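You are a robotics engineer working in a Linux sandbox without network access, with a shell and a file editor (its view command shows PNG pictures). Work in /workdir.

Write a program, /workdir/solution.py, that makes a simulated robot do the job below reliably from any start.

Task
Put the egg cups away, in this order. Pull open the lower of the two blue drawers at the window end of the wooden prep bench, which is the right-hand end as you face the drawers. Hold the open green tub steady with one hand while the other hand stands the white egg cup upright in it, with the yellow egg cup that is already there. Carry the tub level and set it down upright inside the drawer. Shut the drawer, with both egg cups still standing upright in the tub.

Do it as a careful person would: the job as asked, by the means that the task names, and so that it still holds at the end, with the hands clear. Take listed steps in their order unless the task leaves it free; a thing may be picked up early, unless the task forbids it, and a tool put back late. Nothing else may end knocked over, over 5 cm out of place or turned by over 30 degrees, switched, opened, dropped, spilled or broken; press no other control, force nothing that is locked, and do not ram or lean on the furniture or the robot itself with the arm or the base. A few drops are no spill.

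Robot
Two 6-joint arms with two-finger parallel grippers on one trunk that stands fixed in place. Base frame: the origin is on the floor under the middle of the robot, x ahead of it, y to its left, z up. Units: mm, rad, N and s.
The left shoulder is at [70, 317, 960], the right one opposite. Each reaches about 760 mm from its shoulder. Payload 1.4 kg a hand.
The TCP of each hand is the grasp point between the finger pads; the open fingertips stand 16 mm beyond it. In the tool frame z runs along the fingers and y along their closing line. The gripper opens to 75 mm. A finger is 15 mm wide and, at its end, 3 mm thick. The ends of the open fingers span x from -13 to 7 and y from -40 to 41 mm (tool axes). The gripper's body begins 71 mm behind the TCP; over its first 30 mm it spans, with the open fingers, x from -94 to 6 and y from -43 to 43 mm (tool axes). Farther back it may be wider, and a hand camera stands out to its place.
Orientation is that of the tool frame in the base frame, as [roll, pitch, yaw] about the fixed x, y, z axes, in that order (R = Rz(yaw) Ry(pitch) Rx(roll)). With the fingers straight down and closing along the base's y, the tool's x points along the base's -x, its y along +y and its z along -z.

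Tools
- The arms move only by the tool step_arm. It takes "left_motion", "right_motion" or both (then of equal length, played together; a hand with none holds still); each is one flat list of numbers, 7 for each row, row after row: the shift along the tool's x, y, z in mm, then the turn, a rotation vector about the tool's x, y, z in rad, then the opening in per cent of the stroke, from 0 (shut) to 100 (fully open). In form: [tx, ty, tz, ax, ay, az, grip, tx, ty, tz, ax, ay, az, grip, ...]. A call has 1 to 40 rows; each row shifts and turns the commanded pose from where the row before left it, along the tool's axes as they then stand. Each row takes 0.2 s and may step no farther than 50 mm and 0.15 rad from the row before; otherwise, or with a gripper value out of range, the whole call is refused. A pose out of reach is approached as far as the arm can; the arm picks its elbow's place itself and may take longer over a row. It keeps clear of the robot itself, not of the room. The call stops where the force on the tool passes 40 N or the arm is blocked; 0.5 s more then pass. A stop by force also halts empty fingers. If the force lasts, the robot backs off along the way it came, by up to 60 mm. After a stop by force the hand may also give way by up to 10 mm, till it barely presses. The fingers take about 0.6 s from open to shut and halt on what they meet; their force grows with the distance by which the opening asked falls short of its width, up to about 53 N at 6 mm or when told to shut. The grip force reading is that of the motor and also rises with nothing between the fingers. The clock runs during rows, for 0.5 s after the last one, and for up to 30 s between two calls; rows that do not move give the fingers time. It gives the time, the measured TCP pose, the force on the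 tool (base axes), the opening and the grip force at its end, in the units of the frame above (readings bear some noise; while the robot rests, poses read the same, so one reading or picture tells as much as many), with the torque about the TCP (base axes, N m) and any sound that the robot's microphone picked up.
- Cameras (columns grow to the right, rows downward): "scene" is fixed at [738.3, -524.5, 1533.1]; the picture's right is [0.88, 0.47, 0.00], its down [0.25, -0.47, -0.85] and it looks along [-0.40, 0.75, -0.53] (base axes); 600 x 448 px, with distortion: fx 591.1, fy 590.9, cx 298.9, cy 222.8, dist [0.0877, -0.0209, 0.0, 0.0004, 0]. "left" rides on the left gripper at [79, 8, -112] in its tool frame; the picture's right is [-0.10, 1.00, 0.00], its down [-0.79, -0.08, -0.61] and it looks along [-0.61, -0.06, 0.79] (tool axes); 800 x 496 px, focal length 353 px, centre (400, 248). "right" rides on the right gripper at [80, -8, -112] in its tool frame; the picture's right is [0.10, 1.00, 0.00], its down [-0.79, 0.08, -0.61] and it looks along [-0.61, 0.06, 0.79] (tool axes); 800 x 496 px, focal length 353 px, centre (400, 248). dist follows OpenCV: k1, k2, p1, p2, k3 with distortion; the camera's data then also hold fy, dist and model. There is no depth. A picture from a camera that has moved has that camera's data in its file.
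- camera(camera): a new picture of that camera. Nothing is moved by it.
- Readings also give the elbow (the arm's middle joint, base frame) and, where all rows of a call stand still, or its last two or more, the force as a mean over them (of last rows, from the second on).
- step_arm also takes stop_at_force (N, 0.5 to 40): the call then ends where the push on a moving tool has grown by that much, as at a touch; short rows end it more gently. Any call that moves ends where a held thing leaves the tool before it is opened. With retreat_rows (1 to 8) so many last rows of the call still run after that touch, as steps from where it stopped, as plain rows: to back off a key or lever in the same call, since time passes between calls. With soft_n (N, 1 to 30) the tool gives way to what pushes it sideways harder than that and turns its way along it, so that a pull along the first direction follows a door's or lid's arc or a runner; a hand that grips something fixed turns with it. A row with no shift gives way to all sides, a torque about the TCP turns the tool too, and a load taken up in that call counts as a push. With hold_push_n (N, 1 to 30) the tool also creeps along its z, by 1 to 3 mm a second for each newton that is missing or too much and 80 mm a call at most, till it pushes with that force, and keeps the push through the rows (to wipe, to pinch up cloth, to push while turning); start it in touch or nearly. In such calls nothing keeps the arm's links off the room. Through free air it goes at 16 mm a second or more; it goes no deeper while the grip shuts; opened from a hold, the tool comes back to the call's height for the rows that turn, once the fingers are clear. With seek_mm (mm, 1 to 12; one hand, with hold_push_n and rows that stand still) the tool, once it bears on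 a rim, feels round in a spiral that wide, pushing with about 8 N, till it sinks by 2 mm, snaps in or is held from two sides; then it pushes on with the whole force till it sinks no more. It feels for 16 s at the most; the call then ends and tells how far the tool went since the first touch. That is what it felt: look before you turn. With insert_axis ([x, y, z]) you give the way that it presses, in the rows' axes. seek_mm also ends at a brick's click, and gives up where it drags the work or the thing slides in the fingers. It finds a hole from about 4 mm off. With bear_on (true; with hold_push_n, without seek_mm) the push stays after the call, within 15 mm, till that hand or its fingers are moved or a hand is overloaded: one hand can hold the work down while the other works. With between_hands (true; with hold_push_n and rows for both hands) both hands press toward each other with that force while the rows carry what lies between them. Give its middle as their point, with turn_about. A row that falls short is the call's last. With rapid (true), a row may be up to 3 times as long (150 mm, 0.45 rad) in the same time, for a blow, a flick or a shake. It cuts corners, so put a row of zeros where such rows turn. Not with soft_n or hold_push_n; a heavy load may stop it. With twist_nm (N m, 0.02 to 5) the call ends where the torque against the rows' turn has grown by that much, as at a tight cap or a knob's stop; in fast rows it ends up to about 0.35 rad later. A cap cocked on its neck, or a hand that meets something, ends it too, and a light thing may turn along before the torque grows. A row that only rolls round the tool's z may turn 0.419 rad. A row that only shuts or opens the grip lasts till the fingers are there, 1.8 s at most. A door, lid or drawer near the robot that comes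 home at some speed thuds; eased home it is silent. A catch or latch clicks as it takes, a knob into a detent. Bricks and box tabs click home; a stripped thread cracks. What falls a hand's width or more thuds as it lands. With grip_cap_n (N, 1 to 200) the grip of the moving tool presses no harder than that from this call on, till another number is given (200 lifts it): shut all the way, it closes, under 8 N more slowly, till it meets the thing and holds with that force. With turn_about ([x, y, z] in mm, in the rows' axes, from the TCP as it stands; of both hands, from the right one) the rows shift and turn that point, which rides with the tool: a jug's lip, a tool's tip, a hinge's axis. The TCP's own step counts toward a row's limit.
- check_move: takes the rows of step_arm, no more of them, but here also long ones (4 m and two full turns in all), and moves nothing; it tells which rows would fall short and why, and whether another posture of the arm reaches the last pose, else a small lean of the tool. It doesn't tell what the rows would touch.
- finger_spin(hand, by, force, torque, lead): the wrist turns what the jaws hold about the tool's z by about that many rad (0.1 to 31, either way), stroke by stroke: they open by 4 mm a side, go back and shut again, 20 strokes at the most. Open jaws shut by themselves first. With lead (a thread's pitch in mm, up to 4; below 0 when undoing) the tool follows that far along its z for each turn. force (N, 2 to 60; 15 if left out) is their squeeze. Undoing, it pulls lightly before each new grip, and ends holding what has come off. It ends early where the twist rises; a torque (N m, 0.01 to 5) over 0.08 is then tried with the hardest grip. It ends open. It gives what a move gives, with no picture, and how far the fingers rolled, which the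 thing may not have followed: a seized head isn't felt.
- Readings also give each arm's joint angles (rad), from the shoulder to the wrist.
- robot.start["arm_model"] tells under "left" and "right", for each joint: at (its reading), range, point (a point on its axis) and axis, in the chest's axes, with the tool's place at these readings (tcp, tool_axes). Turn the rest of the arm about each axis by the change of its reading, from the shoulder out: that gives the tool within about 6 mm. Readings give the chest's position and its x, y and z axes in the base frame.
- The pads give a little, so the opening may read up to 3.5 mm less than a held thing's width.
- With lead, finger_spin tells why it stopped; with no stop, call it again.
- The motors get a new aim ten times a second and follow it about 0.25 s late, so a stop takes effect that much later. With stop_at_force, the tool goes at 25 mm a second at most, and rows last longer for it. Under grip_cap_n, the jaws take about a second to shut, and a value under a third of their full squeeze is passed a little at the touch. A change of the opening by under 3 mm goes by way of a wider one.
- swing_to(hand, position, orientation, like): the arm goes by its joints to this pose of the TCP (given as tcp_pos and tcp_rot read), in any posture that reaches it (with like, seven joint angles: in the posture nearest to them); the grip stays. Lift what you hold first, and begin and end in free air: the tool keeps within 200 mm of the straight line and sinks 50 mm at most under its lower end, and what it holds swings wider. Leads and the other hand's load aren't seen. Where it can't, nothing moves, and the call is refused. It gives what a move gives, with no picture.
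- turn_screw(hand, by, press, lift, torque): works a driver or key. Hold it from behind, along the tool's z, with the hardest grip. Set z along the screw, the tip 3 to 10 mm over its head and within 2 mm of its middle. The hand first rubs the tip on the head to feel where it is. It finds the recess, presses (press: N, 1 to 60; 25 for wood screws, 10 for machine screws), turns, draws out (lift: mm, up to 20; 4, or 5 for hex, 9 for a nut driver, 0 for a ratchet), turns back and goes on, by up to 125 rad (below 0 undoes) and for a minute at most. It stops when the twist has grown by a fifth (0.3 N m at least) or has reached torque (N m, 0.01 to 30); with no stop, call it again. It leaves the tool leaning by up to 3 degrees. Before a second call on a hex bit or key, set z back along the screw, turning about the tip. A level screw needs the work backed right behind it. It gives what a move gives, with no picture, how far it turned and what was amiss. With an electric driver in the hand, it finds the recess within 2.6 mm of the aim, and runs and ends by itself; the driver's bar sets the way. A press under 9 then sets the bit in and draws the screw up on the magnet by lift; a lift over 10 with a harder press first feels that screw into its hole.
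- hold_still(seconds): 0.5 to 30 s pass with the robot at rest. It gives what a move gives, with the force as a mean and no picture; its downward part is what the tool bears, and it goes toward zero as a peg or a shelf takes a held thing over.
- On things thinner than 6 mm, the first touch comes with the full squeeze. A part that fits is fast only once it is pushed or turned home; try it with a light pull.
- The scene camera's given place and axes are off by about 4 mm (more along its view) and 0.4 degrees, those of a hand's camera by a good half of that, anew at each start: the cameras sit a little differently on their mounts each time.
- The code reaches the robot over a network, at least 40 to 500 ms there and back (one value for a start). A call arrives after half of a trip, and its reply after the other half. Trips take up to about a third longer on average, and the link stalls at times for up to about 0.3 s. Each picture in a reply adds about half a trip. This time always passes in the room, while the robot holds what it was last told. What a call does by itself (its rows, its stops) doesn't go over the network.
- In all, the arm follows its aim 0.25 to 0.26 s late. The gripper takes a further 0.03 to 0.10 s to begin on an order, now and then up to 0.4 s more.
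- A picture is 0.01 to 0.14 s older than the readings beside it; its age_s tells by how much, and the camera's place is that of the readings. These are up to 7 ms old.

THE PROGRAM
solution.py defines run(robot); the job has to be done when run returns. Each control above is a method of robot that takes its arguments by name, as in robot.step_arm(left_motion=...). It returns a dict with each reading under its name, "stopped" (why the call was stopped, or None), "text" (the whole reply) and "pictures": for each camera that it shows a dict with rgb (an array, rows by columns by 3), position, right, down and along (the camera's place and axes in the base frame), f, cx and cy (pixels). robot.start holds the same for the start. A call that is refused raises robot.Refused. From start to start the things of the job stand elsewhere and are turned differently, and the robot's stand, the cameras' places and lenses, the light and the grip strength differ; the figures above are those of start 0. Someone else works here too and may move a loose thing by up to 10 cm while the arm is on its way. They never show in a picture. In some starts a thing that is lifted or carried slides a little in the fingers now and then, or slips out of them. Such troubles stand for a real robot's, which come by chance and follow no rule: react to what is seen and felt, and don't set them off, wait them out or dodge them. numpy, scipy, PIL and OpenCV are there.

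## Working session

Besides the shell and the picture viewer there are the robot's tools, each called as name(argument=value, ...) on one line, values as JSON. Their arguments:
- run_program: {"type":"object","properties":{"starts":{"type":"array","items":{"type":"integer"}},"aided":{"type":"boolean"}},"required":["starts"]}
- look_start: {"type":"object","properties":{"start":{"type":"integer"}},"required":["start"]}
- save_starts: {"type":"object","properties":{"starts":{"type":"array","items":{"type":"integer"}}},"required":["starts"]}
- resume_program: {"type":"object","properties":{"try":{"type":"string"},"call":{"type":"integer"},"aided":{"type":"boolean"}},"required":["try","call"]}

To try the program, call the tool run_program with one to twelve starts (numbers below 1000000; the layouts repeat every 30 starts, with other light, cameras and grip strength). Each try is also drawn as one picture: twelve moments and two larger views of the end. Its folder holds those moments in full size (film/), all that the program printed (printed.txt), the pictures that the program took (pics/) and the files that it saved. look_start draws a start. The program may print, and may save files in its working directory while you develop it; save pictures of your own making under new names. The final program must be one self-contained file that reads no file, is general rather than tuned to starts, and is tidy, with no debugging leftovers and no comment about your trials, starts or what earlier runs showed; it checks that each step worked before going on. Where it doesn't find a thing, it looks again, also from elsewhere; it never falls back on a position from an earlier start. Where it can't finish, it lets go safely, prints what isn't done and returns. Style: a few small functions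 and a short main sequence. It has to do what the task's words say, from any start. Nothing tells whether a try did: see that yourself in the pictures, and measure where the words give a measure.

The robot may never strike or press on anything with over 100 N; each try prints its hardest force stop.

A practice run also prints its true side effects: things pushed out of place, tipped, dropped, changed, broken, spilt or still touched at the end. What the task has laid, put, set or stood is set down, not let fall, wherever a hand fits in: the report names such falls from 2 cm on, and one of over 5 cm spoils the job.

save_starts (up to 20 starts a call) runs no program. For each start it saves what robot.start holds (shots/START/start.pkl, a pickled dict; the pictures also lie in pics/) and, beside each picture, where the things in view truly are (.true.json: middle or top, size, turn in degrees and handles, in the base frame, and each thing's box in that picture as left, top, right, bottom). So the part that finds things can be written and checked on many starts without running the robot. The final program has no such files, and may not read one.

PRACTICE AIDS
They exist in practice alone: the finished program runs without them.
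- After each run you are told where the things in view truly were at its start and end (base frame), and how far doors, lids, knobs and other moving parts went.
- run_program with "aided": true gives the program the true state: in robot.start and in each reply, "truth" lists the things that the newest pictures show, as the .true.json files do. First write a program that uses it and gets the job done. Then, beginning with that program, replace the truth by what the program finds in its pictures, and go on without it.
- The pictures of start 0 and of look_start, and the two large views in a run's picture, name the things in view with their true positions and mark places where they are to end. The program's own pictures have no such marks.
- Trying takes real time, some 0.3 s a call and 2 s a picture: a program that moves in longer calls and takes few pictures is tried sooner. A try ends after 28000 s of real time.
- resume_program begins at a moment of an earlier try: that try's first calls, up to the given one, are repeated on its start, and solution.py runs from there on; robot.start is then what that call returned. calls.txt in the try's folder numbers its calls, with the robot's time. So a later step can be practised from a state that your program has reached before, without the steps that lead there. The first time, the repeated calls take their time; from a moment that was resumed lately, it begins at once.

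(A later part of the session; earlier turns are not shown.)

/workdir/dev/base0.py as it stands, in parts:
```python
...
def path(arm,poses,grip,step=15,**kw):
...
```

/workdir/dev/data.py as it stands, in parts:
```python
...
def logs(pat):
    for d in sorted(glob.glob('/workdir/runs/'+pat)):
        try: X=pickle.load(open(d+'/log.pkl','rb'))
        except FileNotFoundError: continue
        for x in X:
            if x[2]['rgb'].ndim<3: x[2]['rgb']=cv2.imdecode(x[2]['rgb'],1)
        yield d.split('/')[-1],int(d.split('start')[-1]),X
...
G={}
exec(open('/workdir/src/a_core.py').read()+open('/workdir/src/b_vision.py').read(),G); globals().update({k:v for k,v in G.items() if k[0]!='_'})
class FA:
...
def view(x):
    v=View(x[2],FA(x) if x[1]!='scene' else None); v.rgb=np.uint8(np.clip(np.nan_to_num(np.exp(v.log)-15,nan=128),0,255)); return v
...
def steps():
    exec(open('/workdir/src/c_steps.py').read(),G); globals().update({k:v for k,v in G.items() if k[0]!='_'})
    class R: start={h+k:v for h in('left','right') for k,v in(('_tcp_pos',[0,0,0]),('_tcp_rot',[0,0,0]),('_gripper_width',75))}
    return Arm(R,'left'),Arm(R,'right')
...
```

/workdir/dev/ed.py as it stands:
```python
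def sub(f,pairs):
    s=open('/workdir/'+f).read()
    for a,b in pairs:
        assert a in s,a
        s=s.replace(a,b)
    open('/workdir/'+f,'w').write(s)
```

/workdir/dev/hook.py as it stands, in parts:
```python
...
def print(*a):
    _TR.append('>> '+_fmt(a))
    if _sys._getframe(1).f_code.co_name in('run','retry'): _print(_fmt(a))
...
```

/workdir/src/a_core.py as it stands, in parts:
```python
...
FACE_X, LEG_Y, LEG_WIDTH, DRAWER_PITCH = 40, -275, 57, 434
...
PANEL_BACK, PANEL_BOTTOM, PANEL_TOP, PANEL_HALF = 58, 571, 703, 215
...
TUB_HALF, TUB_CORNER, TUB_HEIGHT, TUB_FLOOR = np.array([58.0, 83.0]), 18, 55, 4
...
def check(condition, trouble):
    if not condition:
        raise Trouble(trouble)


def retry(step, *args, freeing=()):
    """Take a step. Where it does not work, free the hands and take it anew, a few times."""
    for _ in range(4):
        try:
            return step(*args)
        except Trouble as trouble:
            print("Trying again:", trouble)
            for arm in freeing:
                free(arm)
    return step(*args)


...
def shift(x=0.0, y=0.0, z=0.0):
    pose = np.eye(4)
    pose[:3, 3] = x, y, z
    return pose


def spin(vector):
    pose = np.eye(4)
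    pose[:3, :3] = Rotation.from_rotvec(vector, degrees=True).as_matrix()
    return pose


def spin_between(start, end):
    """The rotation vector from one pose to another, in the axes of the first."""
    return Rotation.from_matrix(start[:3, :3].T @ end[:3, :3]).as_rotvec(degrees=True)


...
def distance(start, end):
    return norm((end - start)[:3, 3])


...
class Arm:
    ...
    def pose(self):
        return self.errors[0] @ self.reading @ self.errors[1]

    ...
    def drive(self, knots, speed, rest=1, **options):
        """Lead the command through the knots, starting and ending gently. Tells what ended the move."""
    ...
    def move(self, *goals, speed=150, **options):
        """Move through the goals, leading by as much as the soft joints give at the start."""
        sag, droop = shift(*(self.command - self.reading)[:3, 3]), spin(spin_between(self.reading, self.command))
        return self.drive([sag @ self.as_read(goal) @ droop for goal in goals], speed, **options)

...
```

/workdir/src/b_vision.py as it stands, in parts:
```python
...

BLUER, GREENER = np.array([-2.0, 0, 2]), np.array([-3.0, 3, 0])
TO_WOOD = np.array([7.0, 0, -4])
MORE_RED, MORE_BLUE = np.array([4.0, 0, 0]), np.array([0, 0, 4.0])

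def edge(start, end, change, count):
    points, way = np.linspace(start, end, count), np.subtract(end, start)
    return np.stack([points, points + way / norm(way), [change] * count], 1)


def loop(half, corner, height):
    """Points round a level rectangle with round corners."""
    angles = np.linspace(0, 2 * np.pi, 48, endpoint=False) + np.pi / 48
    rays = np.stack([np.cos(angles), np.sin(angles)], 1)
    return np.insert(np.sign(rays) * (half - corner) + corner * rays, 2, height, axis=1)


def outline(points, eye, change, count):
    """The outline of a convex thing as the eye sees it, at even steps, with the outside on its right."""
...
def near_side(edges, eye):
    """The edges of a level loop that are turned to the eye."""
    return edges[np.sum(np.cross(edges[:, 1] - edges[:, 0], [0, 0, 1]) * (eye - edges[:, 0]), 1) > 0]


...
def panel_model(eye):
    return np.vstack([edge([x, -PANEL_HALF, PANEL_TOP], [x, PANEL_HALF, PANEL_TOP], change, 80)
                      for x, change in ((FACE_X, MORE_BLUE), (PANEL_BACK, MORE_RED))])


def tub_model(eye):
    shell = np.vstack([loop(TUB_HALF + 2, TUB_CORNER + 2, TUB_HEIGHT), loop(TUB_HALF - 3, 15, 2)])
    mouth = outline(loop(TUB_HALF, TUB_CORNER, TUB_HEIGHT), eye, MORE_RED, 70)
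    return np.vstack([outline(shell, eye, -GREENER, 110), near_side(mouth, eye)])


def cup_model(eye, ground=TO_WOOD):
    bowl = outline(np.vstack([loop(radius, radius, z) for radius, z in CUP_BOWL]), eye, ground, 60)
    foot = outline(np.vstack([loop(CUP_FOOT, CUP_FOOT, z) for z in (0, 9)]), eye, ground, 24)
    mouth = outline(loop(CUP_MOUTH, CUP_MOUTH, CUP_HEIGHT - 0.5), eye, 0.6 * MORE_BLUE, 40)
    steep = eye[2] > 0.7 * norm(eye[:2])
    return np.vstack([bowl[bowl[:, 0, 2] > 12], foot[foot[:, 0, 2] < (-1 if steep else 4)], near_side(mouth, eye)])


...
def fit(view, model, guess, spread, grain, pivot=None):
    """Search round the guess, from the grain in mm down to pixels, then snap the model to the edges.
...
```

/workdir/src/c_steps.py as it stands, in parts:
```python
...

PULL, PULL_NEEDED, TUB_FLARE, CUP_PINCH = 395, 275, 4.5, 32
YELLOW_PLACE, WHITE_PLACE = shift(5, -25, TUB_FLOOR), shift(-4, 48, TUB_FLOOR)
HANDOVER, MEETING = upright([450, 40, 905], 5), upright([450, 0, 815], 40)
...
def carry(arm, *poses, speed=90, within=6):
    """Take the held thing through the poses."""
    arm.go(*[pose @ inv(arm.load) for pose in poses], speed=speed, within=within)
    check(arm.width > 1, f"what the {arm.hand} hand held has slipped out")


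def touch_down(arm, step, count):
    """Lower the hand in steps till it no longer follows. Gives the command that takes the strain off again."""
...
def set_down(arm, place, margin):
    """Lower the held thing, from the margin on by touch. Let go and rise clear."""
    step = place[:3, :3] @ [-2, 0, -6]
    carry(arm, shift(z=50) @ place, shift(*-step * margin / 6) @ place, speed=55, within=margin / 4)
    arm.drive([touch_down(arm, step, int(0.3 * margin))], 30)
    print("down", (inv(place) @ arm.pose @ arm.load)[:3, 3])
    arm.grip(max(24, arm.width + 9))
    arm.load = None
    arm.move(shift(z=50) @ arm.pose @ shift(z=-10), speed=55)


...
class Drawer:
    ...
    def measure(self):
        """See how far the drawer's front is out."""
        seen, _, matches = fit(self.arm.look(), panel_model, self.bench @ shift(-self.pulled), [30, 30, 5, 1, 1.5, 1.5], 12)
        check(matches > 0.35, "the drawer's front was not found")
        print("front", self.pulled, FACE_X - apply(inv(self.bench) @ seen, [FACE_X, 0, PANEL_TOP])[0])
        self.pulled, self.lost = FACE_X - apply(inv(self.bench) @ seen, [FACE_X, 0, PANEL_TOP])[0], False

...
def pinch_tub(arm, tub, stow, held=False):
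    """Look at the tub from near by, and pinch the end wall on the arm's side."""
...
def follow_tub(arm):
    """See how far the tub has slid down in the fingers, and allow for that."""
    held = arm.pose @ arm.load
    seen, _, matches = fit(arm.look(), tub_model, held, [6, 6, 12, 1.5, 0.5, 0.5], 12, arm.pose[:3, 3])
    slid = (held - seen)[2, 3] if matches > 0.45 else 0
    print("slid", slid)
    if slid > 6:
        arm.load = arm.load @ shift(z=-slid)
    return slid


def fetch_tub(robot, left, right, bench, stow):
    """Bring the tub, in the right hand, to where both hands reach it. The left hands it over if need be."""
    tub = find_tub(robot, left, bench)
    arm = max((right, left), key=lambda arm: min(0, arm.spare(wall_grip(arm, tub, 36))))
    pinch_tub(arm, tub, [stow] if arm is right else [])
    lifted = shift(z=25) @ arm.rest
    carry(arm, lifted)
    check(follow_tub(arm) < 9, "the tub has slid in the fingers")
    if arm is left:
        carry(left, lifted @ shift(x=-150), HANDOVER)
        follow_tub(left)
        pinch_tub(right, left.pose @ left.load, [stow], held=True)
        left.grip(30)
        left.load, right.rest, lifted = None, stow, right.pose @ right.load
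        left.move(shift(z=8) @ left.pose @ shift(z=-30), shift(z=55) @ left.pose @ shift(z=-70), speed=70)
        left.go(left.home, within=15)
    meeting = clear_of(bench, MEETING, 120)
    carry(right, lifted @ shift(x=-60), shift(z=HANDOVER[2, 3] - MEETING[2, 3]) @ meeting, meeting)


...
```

```bash
cd /workdir && python - <<'E'
import sys; sys.path.insert(0,'dev')
from ed import sub
sub('src/b_vision.py',[('''    return np.vstack([edge([x, -PANEL_HALF, PANEL_TOP], [x, PANEL_HALF, PANEL_TOP], change, 80)
                      for x, change in ((FACE_X, MORE_BLUE), (PANEL_BACK, MORE_RED))])
''','''    lines = [(FACE_X, PANEL_TOP, MORE_BLUE), (PANEL_BACK, PANEL_TOP, WARMER), (FACE_X, PANEL_BOTTOM, BLUER)]
    return np.vstack([edge([x, -PANEL_HALF, z], [x, PANEL_HALF, z], change, 80)
                      for x, z, change in lines if z == PANEL_TOP or eye[0] < x])
'''),
("TO_WOOD = np.array([7.0, 0, -4])\n",""),
("BLUER, GREENER = np.array([-2.0, 0, 2]), np.array([-3.0, 3, 0])","BLUER, GREENER, WARMER = np.array([-2.0, 0, 2]), np.array([-3.0, 3, 0]), np.array([6.5, 0, -4])"),
("def cup_model(eye, ground=TO_WOOD):","def cup_model(eye):"),
("eye, ground, 60)","eye, WARMER, 60)"),("eye, ground, 24)","eye, WARMER, 24)"),
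('''    mouth = outline(loop(TUB_HALF, TUB_CORNER, TUB_HEIGHT), eye, MORE_RED, 70)
    return np.vstack([outline(shell, eye, -GREENER, 110), near_side(mouth, eye)])
''','''    mouth = near_side(outline(loop(TUB_HALF, TUB_CORNER, TUB_HEIGHT), eye, MORE_RED, 70), eye)
    return np.vstack([outline(shell, eye, -GREENER, 110), mouth[mouth[:, 0, 2] < eye[2] - 3]])
''')])
sub('src/a_core.py',[('''        for _ in range(4):
            if self.move(*goals, speed=speed) == "blocked":
                return False
            goals = goals[-1:]
            if max(distance(goals[0], self.pose), 2 * norm(spin_between(self.pose, goals[0]))) < within:
                break
''','''        miss = np.inf
        for _ in range(4):
            if self.move(*goals, speed=speed) == "blocked":
                return False
            goals, before = goals[-1:], miss
            miss = max(distance(goals[0], self.pose), 2 * norm(spin_between(self.pose, goals[0])))
            if miss < within or miss > max(10, 0.85 * before):
                break
''')])
sub('src/c_steps.py',[("shift(-4, 48, TUB_FLOOR)","shift(-4, 46, TUB_FLOOR)"),
('''    step = place[:3, :3] @ [-2, 0, -6]
    carry(arm, shift(z=50) @ place, shift(*-step * margin / 6) @ place, speed=55, within=margin / 4)
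    arm.drive([touch_down(arm, step, int(0.3 * margin))], 30)
''','''    carry(arm, shift(z=50) @ place, shift(z=margin) @ place, speed=55, within=margin / 4)
    arm.drive([touch_down(arm, place[:3, :3] @ [-1.5, 0, -6], int(0.35 * margin))], 30)
'''),
("held, [6, 6, 12, 1.5, 0.5, 0.5], 12, arm.pose[:3, 3])","held, [9, 6, 16, 1.5, 1, 1], 14, arm.pose[:3, 3])"),
("pinch_tub(right, left.pose @ left.load, [stow], held=True)","pinch_tub(right, left.pose @ left.load @ spin([TUB_DROOP, 0, 0]), [stow], held=True)"),
("PULL, PULL_NEEDED, TUB_FLARE, CUP_PINCH = 395, 275, 4.5, 32","PULL, PULL_NEEDED, TUB_FLARE, TUB_DROOP, CUP_PINCH = 395, 275, 4.5, 2.5, 32"),
("[30, 30, 5, 1, 1.5, 1.5], 12)\n        check(matches > 0.35,","[25, 20, 5, 1, 1.5, 1.5], 12)\n        check(matches > 0.45,"),
])
E
cat > dev/z41.py <<'E'
import sys; sys.path[:0]=['/workdir/dev']
from data import *
for pat in ('018*','016_start36','016_start53'):
  for d,n,X in logs(pat):
    o=[]
    for i,x in enumerate(X):
        if 'follow_tub' not in x[0]: continue
        f=x[3]['fits'][0]; v=view(x); a=FA(x)
        r=fit(v,tub_model,f[1],[9,6,16,1.5,1,1],14,a.pose[:3,3])
        o.append('%.2f %.0f > %.2f %.0f %.0f'%(f[4][2],(inv(f[1])@f[4][0])[2,3],r[2],(inv(f[1])@r[0])[2,3],(inv(f[1])@r[0])[0,3]))
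    print(n,' | '.join(o))
E
python dev/z41.py; sh dev/mk.sh
```

```text
60 0.87 4 > 0.89 4 -1 | 0.88 0 > 0.92 0 0 | 0.68 3 > 0.88 2 -3 | 0.63 1 > 0.88 1 -4 | 0.42 -11 > 0.94 -13 -8
61 0.96 0 > 0.96 0 -2 | 0.92 1 > 0.90 1 -3 | 0.95 1 > 0.96 1 -3
67 0.65 1 > 0.96 1 -0 | 0.61 1 > 0.89 1 -1 | 0.65 1 > 0.94 1 -0
68 0.65 2 > 0.96 2 -0 | 0.63 2 > 0.90 2 -1 | 0.64 1 > 0.90 1 -0
71 0.80 4 > 0.93 3 -2 | 0.93 2 > 0.93 2 -4 | 0.57 -1 > 0.87 -1 0 | 0.65 -2 > 0.94 -2 1
73 0.89 1 > 0.90 1 -1 | 0.86 1 > 0.85 1 -2 | 0.64 -2 > 0.93 -2 4 | 0.65 -2 > 1.00 -2 5
78 0.63 2 > 0.90 2 -0 | 0.61 2 > 0.92 2 -1 | 0.62 1 > 0.94 1 -0
79 0.95 1 > 0.95 1 0 | 0.86 -5 > 0.86 -5 -0 | 0.89 -11 > 0.89 -11 2
80 0.90 3 > 0.94 3 2 | 0.83 3 > 0.84 3 1 | 0.90 3 > 0.92 4 2
81 0.89 -4 > 0.89 -4 1 | 0.82 -12 > 0.82 -12 -2 | 0.90 0 > 0.89 0 -0
36 0.95 -2 > 0.95 -2 0 | 0.93 -3 > 0.93 -3 0 | 0.61 -19 > 0.91 -12 3
53 0.96 1 > 0.96 1 0 | 0.82 -5 > 0.81 -5 1 | 0.88 -6 > 0.91 -5 2
```

run_program(starts=[90,95,104,116,91,97,108,92,93,99,100,119], aided=true)

```text
start 90: the program ran to its end; ended at 235 s after 108 calls; force stops 2, the hardest at 40 N; side effects: none; picture: runs/019_start90/film.png
truly, at the start (base frame, mm): fourth lower bench drawer from the left middle [646.0, 503.0, 619.0], slid to 0.0 (shut 0.0, open 405.0); egg cup middle [516.0, 639.0, 898.0], turned 95.0 degrees; laundry pod tub middle [530.0, 417.0, 907.0], turned 135.0 degrees; pod tub top [530.0, 417.0, 884.0], turned 135.0 degrees; third upper bench drawer from the left middle [339.0, 810.0, 754.0], slid to 0.0 (shut 0.0, open 405.0); egg cup middle [559.0, 410.0, 902.0], turned 135.0 degrees; third lower bench drawer from the left middle [339.0, 810.0, 619.0], slid to -0.0 (shut 0.0, open 405.0); egg middle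 [522.0, 758.0, 913.0], turned -39.0 degrees; egg middle [571.0, 708.0, 913.0], turned -37.0 degrees
truly, at the end (base frame, mm): fourth lower bench drawer from the left middle [646.0, 503.0, 619.0], slid to -0.0 (shut 0.0, open 405.0)
truly, parts that move: fourth lower bench drawer from the left slides from 0 (shut) to 405 (open) mm: 0 at the start, 0 to 325.5 on the way, -0 at the end; third upper bench drawer from the left slides from 0 (shut) to 405 (open) mm: 0 at the start, 0 to 0 on the way, 0 at the end; third lower bench drawer from the left slides from 0 (shut) to 405 (open) mm: -0 at the start, -0 to -0 on the way, -0 at the end; fourth upper bench drawer from the left slides from 0 (shut) to 405 (open) mm: 0 at the start, 0 to 0 on the way, 0 at the end

start 95: the program ran to its end; ended at 293 s after 121 calls; force stops 0; side effects: none; picture: runs/019_start95/film.png
truly, at the start (base frame, mm): fourth lower bench drawer from the left middle [610.0, 467.0, 619.0], slid to 0.0 (shut 0.0, open 405.0); egg cup middle [447.0, 564.0, 898.0], turned 121.0 degrees; laundry pod tub middle [495.0, 382.0, 907.0], turned 135.0 degrees; pod tub top [495.0, 382.0, 884.0], turned 135.0 degrees; third upper bench drawer from the left middle [304.0, 775.0, 754.0], slid to 0.0 (shut 0.0, open 405.0); egg middle [486.0, 723.0, 913.0], turned -39.0 degrees; third lower bench drawer from the left middle [303.0, 774.0, 619.0], slid to -0.0 (shut 0.0, open 405.0); orange half middle [413.0, 849.0, 911.0], turned 135.0 degrees; egg middle [536.0, 673.0, 913.0], turned -37.0 degrees; egg cup middle [523.0, 375.0, 902.0], turned 135.0 degrees; orange half middle [344.0, 917.0, 911.0], turned 135.0 degrees; egg middle [525.0, 761.0, 913.0], turned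 -30.0 degrees; egg tray middle [552.0, 735.0, 888.0], turned 135.0 degrees; small board middle [403.0, 912.0, 887.0], turned 135.0 degrees; juice glass middle [247.0, 984.0, 928.0], turned 135.0 degrees
truly, at the end (base frame, mm): fourth lower bench drawer from the left middle [610.0, 467.0, 619.0], slid to -0.0 (shut 0.0, open 405.0); water measure middle [604.0, 612.0, 918.0], turned 135.0 degrees; egg middle [536.0, 673.0, 913.0], turned -37.0 degrees; fourth upper bench drawer from the left middle [611.0, 468.0, 754.0], slid to 0.0 (shut 0.0, open 405.0)
truly, parts that move: fourth lower bench drawer from the left slides from 0 (shut) to 405 (open) mm: 0 at the start, 0 to 366.5 on the way, -0 at the end; third upper bench drawer from the left slides from 0 (shut) to 405 (open) mm: 0 at the start, 0 to 0 on the way, 0 at the end; third lower bench drawer from the left slides from 0 (shut) to 405 (open) mm: -0 at the start, -0 to -0 on the way, -0 at the end; fourth upper bench drawer from the left slides from 0 (shut) to 405 (open) mm: 0 at the start, 0 to 0 on the way, 0 at the end

start 104: the program ran to its end; ended at 285 s after 123 calls; force stops 0; side effects: none; picture: runs/019_start104/film.png
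truly, at the start (base frame, mm): fourth lower bench drawer from the left middle [575.0, 503.0, 619.0], slid to 0.0 (shut 0.0, open 405.0); egg cup middle [477.0, 556.0, 898.0], turned -39.0 degrees; laundry pod tub middle [460.0, 417.0, 907.0], turned 135.0 degrees; pod tub top [460.0, 417.0, 884.0], turned 135.0 degrees; third upper bench drawer from the left middle [268.0, 810.0, 754.0], slid to 0.0 (shut 0.0, open 405.0); egg cup middle [488.0, 410.0, 902.0], turned 135.0 degrees; egg middle [451.0, 758.0, 913.0], turned -39.0 degrees; egg middle [500.0, 708.0, 913.0], turned -37.0 degrees; third lower bench drawer from the left middle [268.0, 810.0, 619.0], slid to -0.0 (shut 0.0, open 405.0); orange half middle [378.0, 884.0, 911.0], turned 135.0 degrees; egg middle [490.0, 797.0, 913.0], turned -30.0 degrees; egg tray middle [516.0, 771.0, 888.0], turned 135.0 degrees; water measure middle [569.0, 648.0, 918.0], turned 135.0 degrees; egg middle [539.0, 748.0, 913.0], turned -41.0 degrees; fourth upper bench drawer from the left middle [575.0, 503.0, 754.0], slid to 0.0 (shut 0.0, open 405.0); orange half middle [309.0, 952.0, 911.0], turned 135.0 degrees
truly, at the end (base frame, mm): fourth lower bench drawer from the left middle [575.0, 503.0, 619.0], slid to -0.0 (shut 0.0, open 405.0)
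truly, parts that move: fourth lower bench drawer from the left slides from 0 (shut) to 405 (open) mm: 0 at the start, 0 to 328.1 on the way, -0 at the end; third upper bench drawer from the left slides from 0 (shut) to 405 (open) mm: 0 at the start, 0 to 0 on the way, 0 at the end; third lower bench drawer from the left slides from 0 (shut) to 405 (open) mm: -0 at the start, -0 to -0 on the way, -0 at the end; fourth upper bench drawer from the left slides from 0 (shut) to 405 (open) mm: 0 at the start, 0 to 0 on the way, 0 at the end

start 116: the program ran to its end; ended at 255 s after 111 calls; force stops 0; side effects: none; picture: runs/019_start116/film.png
truly, at the start (base frame, mm): fourth lower bench drawer from the left middle [646.0, 503.0, 619.0], slid to 0.0 (shut 0.0, open 405.0); egg cup middle [476.0, 616.0, 898.0], turned 88.0 degrees; laundry pod tub middle [530.0, 417.0, 907.0], turned 135.0 degrees; pod tub top [530.0, 417.0, 884.0], turned 135.0 degrees; third upper bench drawer from the left middle [339.0, 810.0, 754.0], slid to 0.0 (shut 0.0, open 405.0); third lower bench drawer from the left middle [339.0, 810.0, 619.0], slid to -0.0 (shut 0.0, open 405.0); orange half middle [448.0, 884.0, 911.0], turned 135.0 degrees; egg middle [522.0, 758.0, 913.0], turned -39.0 degrees; orange half middle [380.0, 952.0, 911.0], turned 135.0 degrees; juice glass middle [282.0, 1019.0, 928.0], turned 135.0 degrees; egg middle [571.0, 708.0, 913.0], turned -37.0 degrees; small board middle [438.0, 948.0, 887.0], turned 135.0 degrees; egg middle [560.0, 797.0, 913.0], turned -30.0 degrees; egg tray middle [587.0, 771.0, 888.0], turned 135.0 degrees; orange half middle [502.0, 943.0, 911.0], turned 135.0 degrees; egg cup middle [559.0, 410.0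, 902.0], turned 135.0 degrees
truly, at the end (base frame, mm): fourth lower bench drawer from the left middle [646.0, 503.0, 619.0], slid to -0.0 (shut 0.0, open 405.0)
truly, parts that move: fourth lower bench drawer from the left slides from 0 (shut) to 405 (open) mm: 0 at the start, 0 to 361.1 on the way, -0 at the end; third upper bench drawer from the left slides from 0 (shut) to 405 (open) mm: 0 at the start, 0 to 0 on the way, 0 at the end; third lower bench drawer from the left slides from 0 (shut) to 405 (open) mm: -0 at the start, -0 to -0 on the way, -0 at the end; fourth upper bench drawer from the left slides from 0 (shut) to 405 (open) mm: 0 at the start, 0 to 0 on the way, 0 at the end

start 91: the program ran to its end; ended at 259 s after 109 calls; force stops 0; side effects: none; picture: runs/019_start91/film.png
truly, at the start (base frame, mm): fourth lower bench drawer from the left middle [712.0, -151.0, 619.0], slid to 0.0 (shut 0.0, open 405.0); egg cup middle [534.0, 141.0, 898.0], turned -120.0 degrees; laundry pod tub middle [570.0, -130.0, 907.0], turned 90.0 degrees; pod tub top [570.0, -130.0, 884.0], turned 90.0 degrees; egg cup middle [585.0, -155.0, 902.0], turned 90.0 degrees; third upper bench drawer from the left middle [713.0, 283.0, 754.0], slid to 0.0 (shut 0.0, open 405.0); fourth upper bench drawer from the left middle [713.0, -151.0, 754.0], slid to 0.0 (shut 0.0, open 405.0); third lower bench drawer from the left middle [712.0, 283.0, 619.0], slid to -0.0 (shut 0.0, open 405.0); orange half middle [842.0, 258.0, 911.0], turned 90.0 degrees; orange half middle [842.0, 355.0, 911.0], turned 90.0 degrees
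truly, at the end (base frame, mm): fourth lower bench drawer from the left middle [712.0, -151.0, 619.0], slid to -0.0 (shut 0.0, open 405.0); egg cup middle [738.0, -126.0, 620.0], turned 172.0 degrees; laundry pod tub middle [740.0, -173.0, 625.0], turned 89.0 degrees
truly, parts that move: fourth lower bench drawer from the left slides from 0 (shut) to 405 (open) mm: 0 at the start, 0 to 293.7 on the way, -0 at the end; third upper bench drawer from the left slides from 0 (shut) to 405 (open) mm: 0 at the start, 0 to 0 on the way, 0 at the end; fourth upper bench drawer from the left slides from 0 (shut) to 405 (open) mm: 0 at the start, 0 to 0 on the way, 0 at the end; third lower bench drawer from the left slides from 0 (shut) to 405 (open) mm: -0 at the start, -0 to -0 on the way, -0 at the end

start 97: the program ran to its end; ended at 131 s after 60 calls; force stops 0; side effects: egg cup tipped; picture: runs/019_start97/film.png
truly, at the start (base frame, mm): fourth lower bench drawer from the left middle [812.0, -101.0, 619.0], slid to 0.0 (shut 0.0, open 405.0); egg cup middle [635.0, 224.0, 898.0], turned 126.0 degrees; laundry pod tub middle [670.0, -80.0, 907.0], turned 90.0 degrees; pod tub top [670.0, -80.0, 884.0], turned 90.0 degrees; egg cup middle [685.0, -105.0, 902.0], turned 90.0 degrees; third upper bench drawer from the left middle [813.0, 333.0, 754.0], slid to 0.0 (shut 0.0, open 405.0)
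truly, at the end (base frame, mm): fourth lower bench drawer from the left middle [479.0, -101.0, 619.0], slid to 333.3 (shut 0.0, open 405.0); egg cup middle [635.0, 224.0, 898.0], turned 126.0 degrees; laundry pod tub middle [689.0, -75.0, 907.0], turned 87.0 degrees; pod tub top [689.0, -75.0, 884.0], turned 87.0 degrees; fourth lower bench drawer from the left top [535.0, -101.0, 598.0], turned -90.0 degrees
truly, parts that move: fourth lower bench drawer from the left slides from 0 (shut) to 405 (open) mm: 0 at the start, 0 to 335 on the way, 333.3 at the end; third upper bench drawer from the left slides from 0 (shut) to 405 (open) mm: 0 at the start, 0 to 0 on the way, 0 at the end; fourth upper bench drawer from the left slides from 0 (shut) to 405 (open) mm: 0 at the start, 0 to 0 on the way, 0 at the end
Trying again: the tub is not where it should be
Trying again: the tub is not where it should be
Trying again: the tub is not where it should be
Trying again: the tub is not where it should be
Stopped: the tub is not where it should be. Not done: standing the egg cup in the tub, stowing the tub, shutting the drawer.

start 108: the program ran to its end; ended at 232 s after 97 calls; force stops 0; side effects: none; picture: runs/019_start108/film.png
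truly, at the start (base frame, mm): fourth lower bench drawer from the left middle [812.0, -101.0, 619.0], slid to 0.0 (shut 0.0, open 405.0); egg cup middle [710.0, 184.0, 898.0], turned -4.0 degrees; laundry pod tub middle [670.0, -80.0, 907.0], turned 90.0 degrees; pod tub top [670.0, -80.0, 884.0], turned 90.0 degrees; egg cup middle [685.0, -105.0, 902.0], turned 90.0 degrees; third upper bench drawer from the left middle [813.0, 333.0, 754.0], slid to 0.0 (shut 0.0, open 405.0)
truly, at the end (base frame, mm): fourth lower bench drawer from the left middle [812.0, -101.0, 619.0], slid to 0.5 (shut 0.0, open 405.0); egg cup middle [861.0, -78.0, 620.0], turned -74.0 degrees; laundry pod tub middle [859.0, -114.0, 625.0], turned 87.0 degrees
truly, parts that move: fourth lower bench drawer from the left slides from 0 (shut) to 405 (open) mm: 0 at the start, 0 to 336 on the way, 0.5 at the end; third upper bench drawer from the left slides from 0 (shut) to 405 (open) mm: 0 at the start, 0 to 0 on the way, 0 at the end; fourth upper bench drawer from the left slides from 0 (shut) to 405 (open) mm: 0 at the start, 0 to 0 on the way, 0 at the end

start 92: the program ran to its end; ended at 249 s after 108 calls; force stops 0; side effects: none; picture: runs/019_start92/film.png
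truly, at the start (base frame, mm): fourth lower bench drawer from the left middle [762.0, -101.0, 619.0], slid to 0.0 (shut 0.0, open 405.0); egg cup middle [638.0, 166.0, 898.0], turned -106.0 degrees; laundry pod tub middle [620.0, -80.0, 907.0], turned 90.0 degrees; pod tub top [620.0, -80.0, 884.0], turned 90.0 degrees; egg cup middle [635.0, -105.0, 902.0], turned 90.0 degrees; third upper bench drawer from the left middle [763.0, 333.0, 754.0], slid to 0.0 (shut 0.0, open 405.0); fourth upper bench drawer from the left middle [763.0, -101.0, 754.0], slid to 0.0 (shut 0.0, open 405.0)
truly, at the end (base frame, mm): fourth lower bench drawer from the left middle [762.0, -101.0, 619.0], slid to 0.4 (shut 0.0, open 405.0); egg cup middle [809.0, -78.0, 620.0], turned -170.0 degrees; laundry pod tub middle [812.0, -123.0, 625.0], turned 90.0 degrees
truly, parts that move: fourth lower bench drawer from the left slides from 0 (shut) to 405 (open) mm: 0 at the start, 0 to 353.3 on the way, 0.4 at the end; third upper bench drawer from the left slides from 0 (shut) to 405 (open) mm: 0 at the start, 0 to 0 on the way, 0 at the end; fourth upper bench drawer from the left slides from 0 (shut) to 405 (open) mm: 0 at the start, 0 to 0 on the way, 0 at the end

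start 93: the program ran to its end; ended at 285 s after 136 calls; force stops 0; side effects: none; picture: runs/019_start93/film.png
truly, at the start (base frame, mm): fourth lower bench drawer from the left middle [762.0, -101.0, 619.0], slid to 0.0 (shut 0.0, open 405.0); egg cup middle [673.0, 224.0, 898.0], turned 132.0 degrees; laundry pod tub middle [620.0, -80.0, 907.0], turned 90.0 degrees; pod tub top [620.0, -80.0, 884.0], turned 90.0 degrees; egg cup middle [635.0, -105.0, 902.0], turned 90.0 degrees; third upper bench drawer from the left middle [763.0, 333.0, 754.0], slid to 0.0 (shut 0.0, open 405.0); fourth upper bench drawer from the left middle [763.0, -101.0, 754.0], slid to 0.0 (shut 0.0, open 405.0)
truly, at the end (base frame, mm): fourth lower bench drawer from the left middle [762.0, -101.0, 619.0], slid to -0.0 (shut 0.0, open 405.0); egg cup middle [816.0, -71.0, 620.0], turned 62.0 degrees; laundry pod tub middle [818.0, -118.0, 625.0], turned 90.0 degrees
truly, parts that move: fourth lower bench drawer from the left slides from 0 (shut) to 405 (open) mm: 0 at the start, 0 to 357.3 on the way, -0 at the end; third upper bench drawer from the left slides from 0 (shut) to 405 (open) mm: 0 at the start, 0 to 0 on the way, 0 at the end; fourth upper bench drawer from the left slides from 0 (shut) to 405 (open) mm: 0 at the start, 0 to 0 on the way, 0 at the end
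Trying again: the tub has slid in the fingers

start 99: the program ran to its end; ended at 256 s after 109 calls; force stops 0; side effects: none; picture: runs/019_start99/film.png
truly, at the start (base frame, mm): fourth lower bench drawer from the left middle [712.0, -101.0, 619.0], slid to 0.0 (shut 0.0, open 405.0); egg cup middle [601.0, 160.0, 898.0], turned -116.0 degrees; laundry pod tub middle [570.0, -80.0, 907.0], turned 90.0 degrees; pod tub top [570.0, -80.0, 884.0], turned 90.0 degrees; egg cup middle [585.0, -105.0, 902.0], turned 90.0 degrees; third upper bench drawer from the left middle [713.0, 333.0, 754.0], slid to 0.0 (shut 0.0, open 405.0); fourth upper bench drawer from the left middle [713.0, -101.0, 754.0], slid to 0.0 (shut 0.0, open 405.0); third lower bench drawer from the left middle [712.0, 333.0, 619.0], slid to -0.0 (shut 0.0, open 405.0); egg middle [805.0, 167.0, 913.0], turned -84.0 degrees; orange half middle [842.0, 308.0, 911.0], turned 90.0 degrees
truly, at the end (base frame, mm): fourth lower bench drawer from the left middle [712.0, -101.0, 619.0], slid to -0.0 (shut 0.0, open 405.0); egg cup middle [735.0, -72.0, 620.0], turned 174.0 degrees; laundry pod tub middle [735.0, -118.0, 625.0], turned 89.0 degrees
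truly, parts that move: fourth lower bench drawer from the left slides from 0 (shut) to 405 (open) mm: 0 at the start, 0 to 293.3 on the way, -0 at the end; third upper bench drawer from the left slides from 0 (shut) to 405 (open) mm: 0 at the start, 0 to 0 on the way, 0 at the end; fourth upper bench drawer from the left slides from 0 (shut) to 405 (open) mm: 0 at the start, 0 to 0 on the way, 0 at the end; third lower bench drawer from the left slides from 0 (shut) to 405 (open) mm: -0 at the start, -0 to -0 on the way, -0 at the end

start 100: the program ran to its end; ended at 258 s after 114 calls; force stops 0; side effects: none; picture: runs/019_start100/film.png
truly, at the start (base frame, mm): fourth lower bench drawer from the left middle [762.0, -151.0, 619.0], slid to 0.0 (shut 0.0, open 405.0); egg cup middle [698.0, 172.0, 898.0], turned 119.0 degrees; laundry pod tub middle [620.0, -130.0, 907.0], turned 90.0 degrees; egg cup middle [635.0, -155.0, 902.0], turned 90.0 degrees; third upper bench drawer from the left middle [763.0, 283.0, 754.0], slid to 0.0 (shut 0.0, open 405.0); fourth upper bench drawer from the left middle [763.0, -151.0, 754.0], slid to 0.0 (shut 0.0, open 405.0)
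truly, at the end (base frame, mm): fourth lower bench drawer from the left middle [762.0, -151.0, 619.0], slid to -0.0 (shut 0.0, open 405.0); egg cup middle [812.0, -127.0, 620.0], turned 50.0 degrees; laundry pod tub middle [813.0, -168.0, 625.0], turned 87.0 degrees
truly, parts that move: fourth lower bench drawer from the left slides from 0 (shut) to 405 (open) mm: 0 at the start, 0 to 340.2 on the way, -0 at the end; third upper bench drawer from the left slides from 0 (shut) to 405 (open) mm: 0 at the start, 0 to 0 on the way, 0 at the end; fourth upper bench drawer from the left slides from 0 (shut) to 405 (open) mm: 0 at the start, 0 to 0 on the way, 0 at the end

start 119: the program ran to its end; ended at 235 s after 108 calls; force stops 0; side effects: none; picture: runs/019_start119/film.png
truly, at the start (base frame, mm): fourth lower bench drawer from the left middle [812.0, -151.0, 619.0], slid to 0.0 (shut 0.0, open 405.0); egg cup middle [648.0, 78.0, 898.0], turned 73.0 degrees; laundry pod tub middle [670.0, -130.0, 907.0], turned 90.0 degrees; egg cup middle [685.0, -155.0, 902.0], turned 90.0 degrees; third upper bench drawer from the left middle [813.0, 283.0, 754.0], slid to 0.0 (shut 0.0, open 405.0)
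truly, at the end (base frame, mm): fourth lower bench drawer from the left middle [812.0, -151.0, 619.0], slid to 0.2 (shut 0.0, open 405.0); egg cup middle [869.0, -128.0, 620.0], turned 19.0 degrees; laundry pod tub middle [874.0, -168.0, 625.0], turned 90.0 degrees
truly, parts that move: fourth lower bench drawer from the left slides from 0 (shut) to 405 (open) mm: 0 at the start, 0 to 361 on the way, 0.2 at the end; third upper bench drawer from the left slides from 0 (shut) to 405 (open) mm: 0 at the start, 0 to 0 on the way, 0 at the end; fourth upper bench drawer from the left slides from 0 (shut) to 405 (open) mm: 0 at the start, 0 to 0 on the way, 0 at the end
```

```bash
cd /workdir; ls; ls runs 2>/dev/null | tail -20; wc -l src/*; python dev/sum.py '019*'
```

```text
dev
pics
runs
shots
solution.py
src
start0
018_start67
018_start68
018_start71
018_start73
018_start78
018_start79
018_start80
018_start81
019_start100
019_start104
019_start108
019_start116
019_start119
019_start90
019_start91
019_start92
019_start93
019_start95
019_start97
019_start99
  220 src/a_core.py
  205 src/b_vision.py
  378 src/c_steps.py
  803 total
019_start100 b89 b89 b87 b71 P279 p99 F-1 P336 t96 t99 t++ p50 t95 S0 t84 S7 t91 c18 s16 c47 s13 c55 s14 c16 s13 c88 s49 c82 s41 c84 s38 p44 t84 D-6 t92 cy99 cy99 [ 16 -25 4] [-3 41 4] t91 S-1 D-5 t++ cy++ cy++ [ 15 -25 4] [-4 40 4] p99 F-2 P223 p97 F+0 P1 b88 b94 H0.60 | tilt 2 2 | #107 click
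019_start104 b84 b92 b85 b89 P237 p++ F-4 P330 t98 t++ t88 p50 t91 S-3 t91 S-3 t89 t92 p40 t90 S-1 t90 c84 s64 c79 s75 c82 s44 p50 t84 D-4 t87 cy88 cy91 [ 14 -23 4] [-0 46 4] t92 S-0 D+8 t98 cy97 cy99 [ 15 -24 4] [-0 46 4] p93 F+2 P205 p98 F-8 P-6 b89 b96 H0.40 | tilt 4 4 | #98 short:go:uld meet the other arm; #117 click
019_start108 b98 b95 b87 b73 P341 t++ t99 t++ p44 t96 S-1 t84 S-1 t89 c86 s78 c84 s66 c86 s34 p43 t88 D-5 t89 cy++ cy96 [ 15 -26 4] [-0 36 4] t90 S-0 D+1 t98 cy97 cy97 [ 15 -26 4] [-0 34 4] p98 F-3 P280 p97 F+1 P2 b93 b91 H0.26 | tilt 2 2 | #90 click
019_start116 b89 b99 b86 b89 P353 t99 t95 t78 p50 t93 S-1 t89 S4 t86 t93 p36 t88 S-2 t91 c43 s63 c38 s65 c38 s36 p50 t84 D-2 t89 cy86 cy90 [ 14 -24 4] [-3 44 4] t++ S12 D+14 t99 cy97 cy99 [ 15 -26 4] [-3 43 4] p96 F+0 P294 p99 F-11 P-8 b87 b98 H0.63 | tilt 2 2 | #105 click
019_start119 b94 b97 b90 b76 P318 p++ F+5 P366 t++ t++ t++ p44 t94 S-1 t90 S-1 t91 c94 s71 c86 s61 c90 s53 p47 t81 D-3 t88 cy99 cy99 [ 16 -26 4] [-4 40 4] t92 S-0 D-3 t99 cy++ cy++ [ 15 -27 4] [-5 39 4] p++ F-1 P264 p97 F-5 P-1 b94 b91 H1.17 | tilt 1 2 | #101 click
019_start90 b86 b97 b84 b89 P332 t95 t95 t++ p50 t90 S-1 t93 S-2 t92 t89 p36 t85 S-2 t89 c76 s28 c33 s52 c44 s39 p50 t83 D-4 t86 cy88 cy93 [ 14 -24 4] [-0 46 4] t96 S-3 D-9 t98 cy97 cy97 [ 12 -25 4] [-2 45 4] p95 F-4 P267 p99 F+2 P-3 b86 b96 H0.05 | tilt 5 5 | #73 STOP go<carry<set_down; #76 STOP set_down<stow_tub; #101 click
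019_start91 b87 b91 b90 b77 P233 p98 F+2 P294 t99 t94 t++ p50 t96 S0 t89 S0 t88 c94 s29 c88 s77 c82 s54 p50 t79 D-3 t88 cy93 cy94 [ 16 -24 4] [-3 47 4] t96 S0 D-2 t99 cy++ cy++ [ 14 -25 4] [-3 47 4] p99 F-0 P196 p99 F-3 P-3 b90 b96 H1.12 | tilt 2 2 | #103 click
019_start92 b88 b86 b88 b76 P289 p++ F+5 P366 t99 t++ t98 p50 t96 S-0 t92 S-0 t89 c67 s72 c62 s66 c70 s52 p50 t78 D-4 t85 cy93 cy91 [ 16 -24 4] [-2 45 4] t99 S-1 D+2 t95 cy++ cy++ [ 14 -24 4] [-3 45 4] p++ F+3 P242 p85 F-8 P-2 b90 b94 H0.20 | tilt 2 2 | #102 click
019_start93 b88 b90 b91 b78 P299 p++ F+4 P367 t++ t++ t98 p50 t92 S12 <<Trying again: the tub has slid in the fingers>> D+5 t++ t++ t++ p50 t97 S-0 t92 S-0 t90 c44 s16 c18 s15 c16 s17 c85 s45 c74 s44 c78 s45 p50 t82 D-4 t87 cy97 cy97 [ 19 -23 4] [-1 47 4] t95 S6 D+3 t98 cy++ cy++ [ 18 -24 4] [-2 46 4] p++ F+3 P261 p98 F-8 P-6 b93 b92 H0.20 | tilt 2 2 | #130 click
019_start95 b88 b98 b85 b88 P286 p95 F+3 P364 t97 t97 t83 p50 t91 S-3 t95 S-0 t90 t92 p48 t92 S6 t91 c90 s73 c86 s76 c78 s44 p50 t84 D-4 t91 cy96 cy96 [ 15 -24 4] [-5 43 4] t92 S2 D+16 t99 cy97 cy97 [ 16 -27 4] [-6 43 4] p93 F-1 P231 p++ F-7 P-3 b87 b98 H0.52 | tilt 3 3 | #115 click
019_start97 b95 b96 b85 b73 P337 t++ t++ t++ p42 t96 S-1 t49 S4 t50 <<Trying again: the tub is not where it should be>> t54 S5 t51 <<Trying again: the tub is not where it should be>> t30 S0 t53 <<Trying again: the tub is not where it should be>> t51 S5 t50 <<Trying again: the tub is not where it should be>> t51 S6 t50 <<Stopped: the tub is not where it should be. Not done: standing the egg cup in the tub, stowing the tub, shutting the drawer.>> D+46 | tilt 24 49 | 
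019_start99 b93 b91 b87 b77 P240 p97 F-1 P294 t++ t97 t86 p50 t93 S-0 t82 S-0 t89 c82 s78 c75 s76 c82 s54 p50 t83 D-4 t88 cy97 cy96 [ 15 -24 4] [-1 47 4] t91 S-1 D-4 t96 cy96 cy97 [ 14 -26 4] [-1 45 4] p++ F-0 P193 p97 F-2 P-1 b85 b89 H0.12 | tilt 2 2 | #102 click
```

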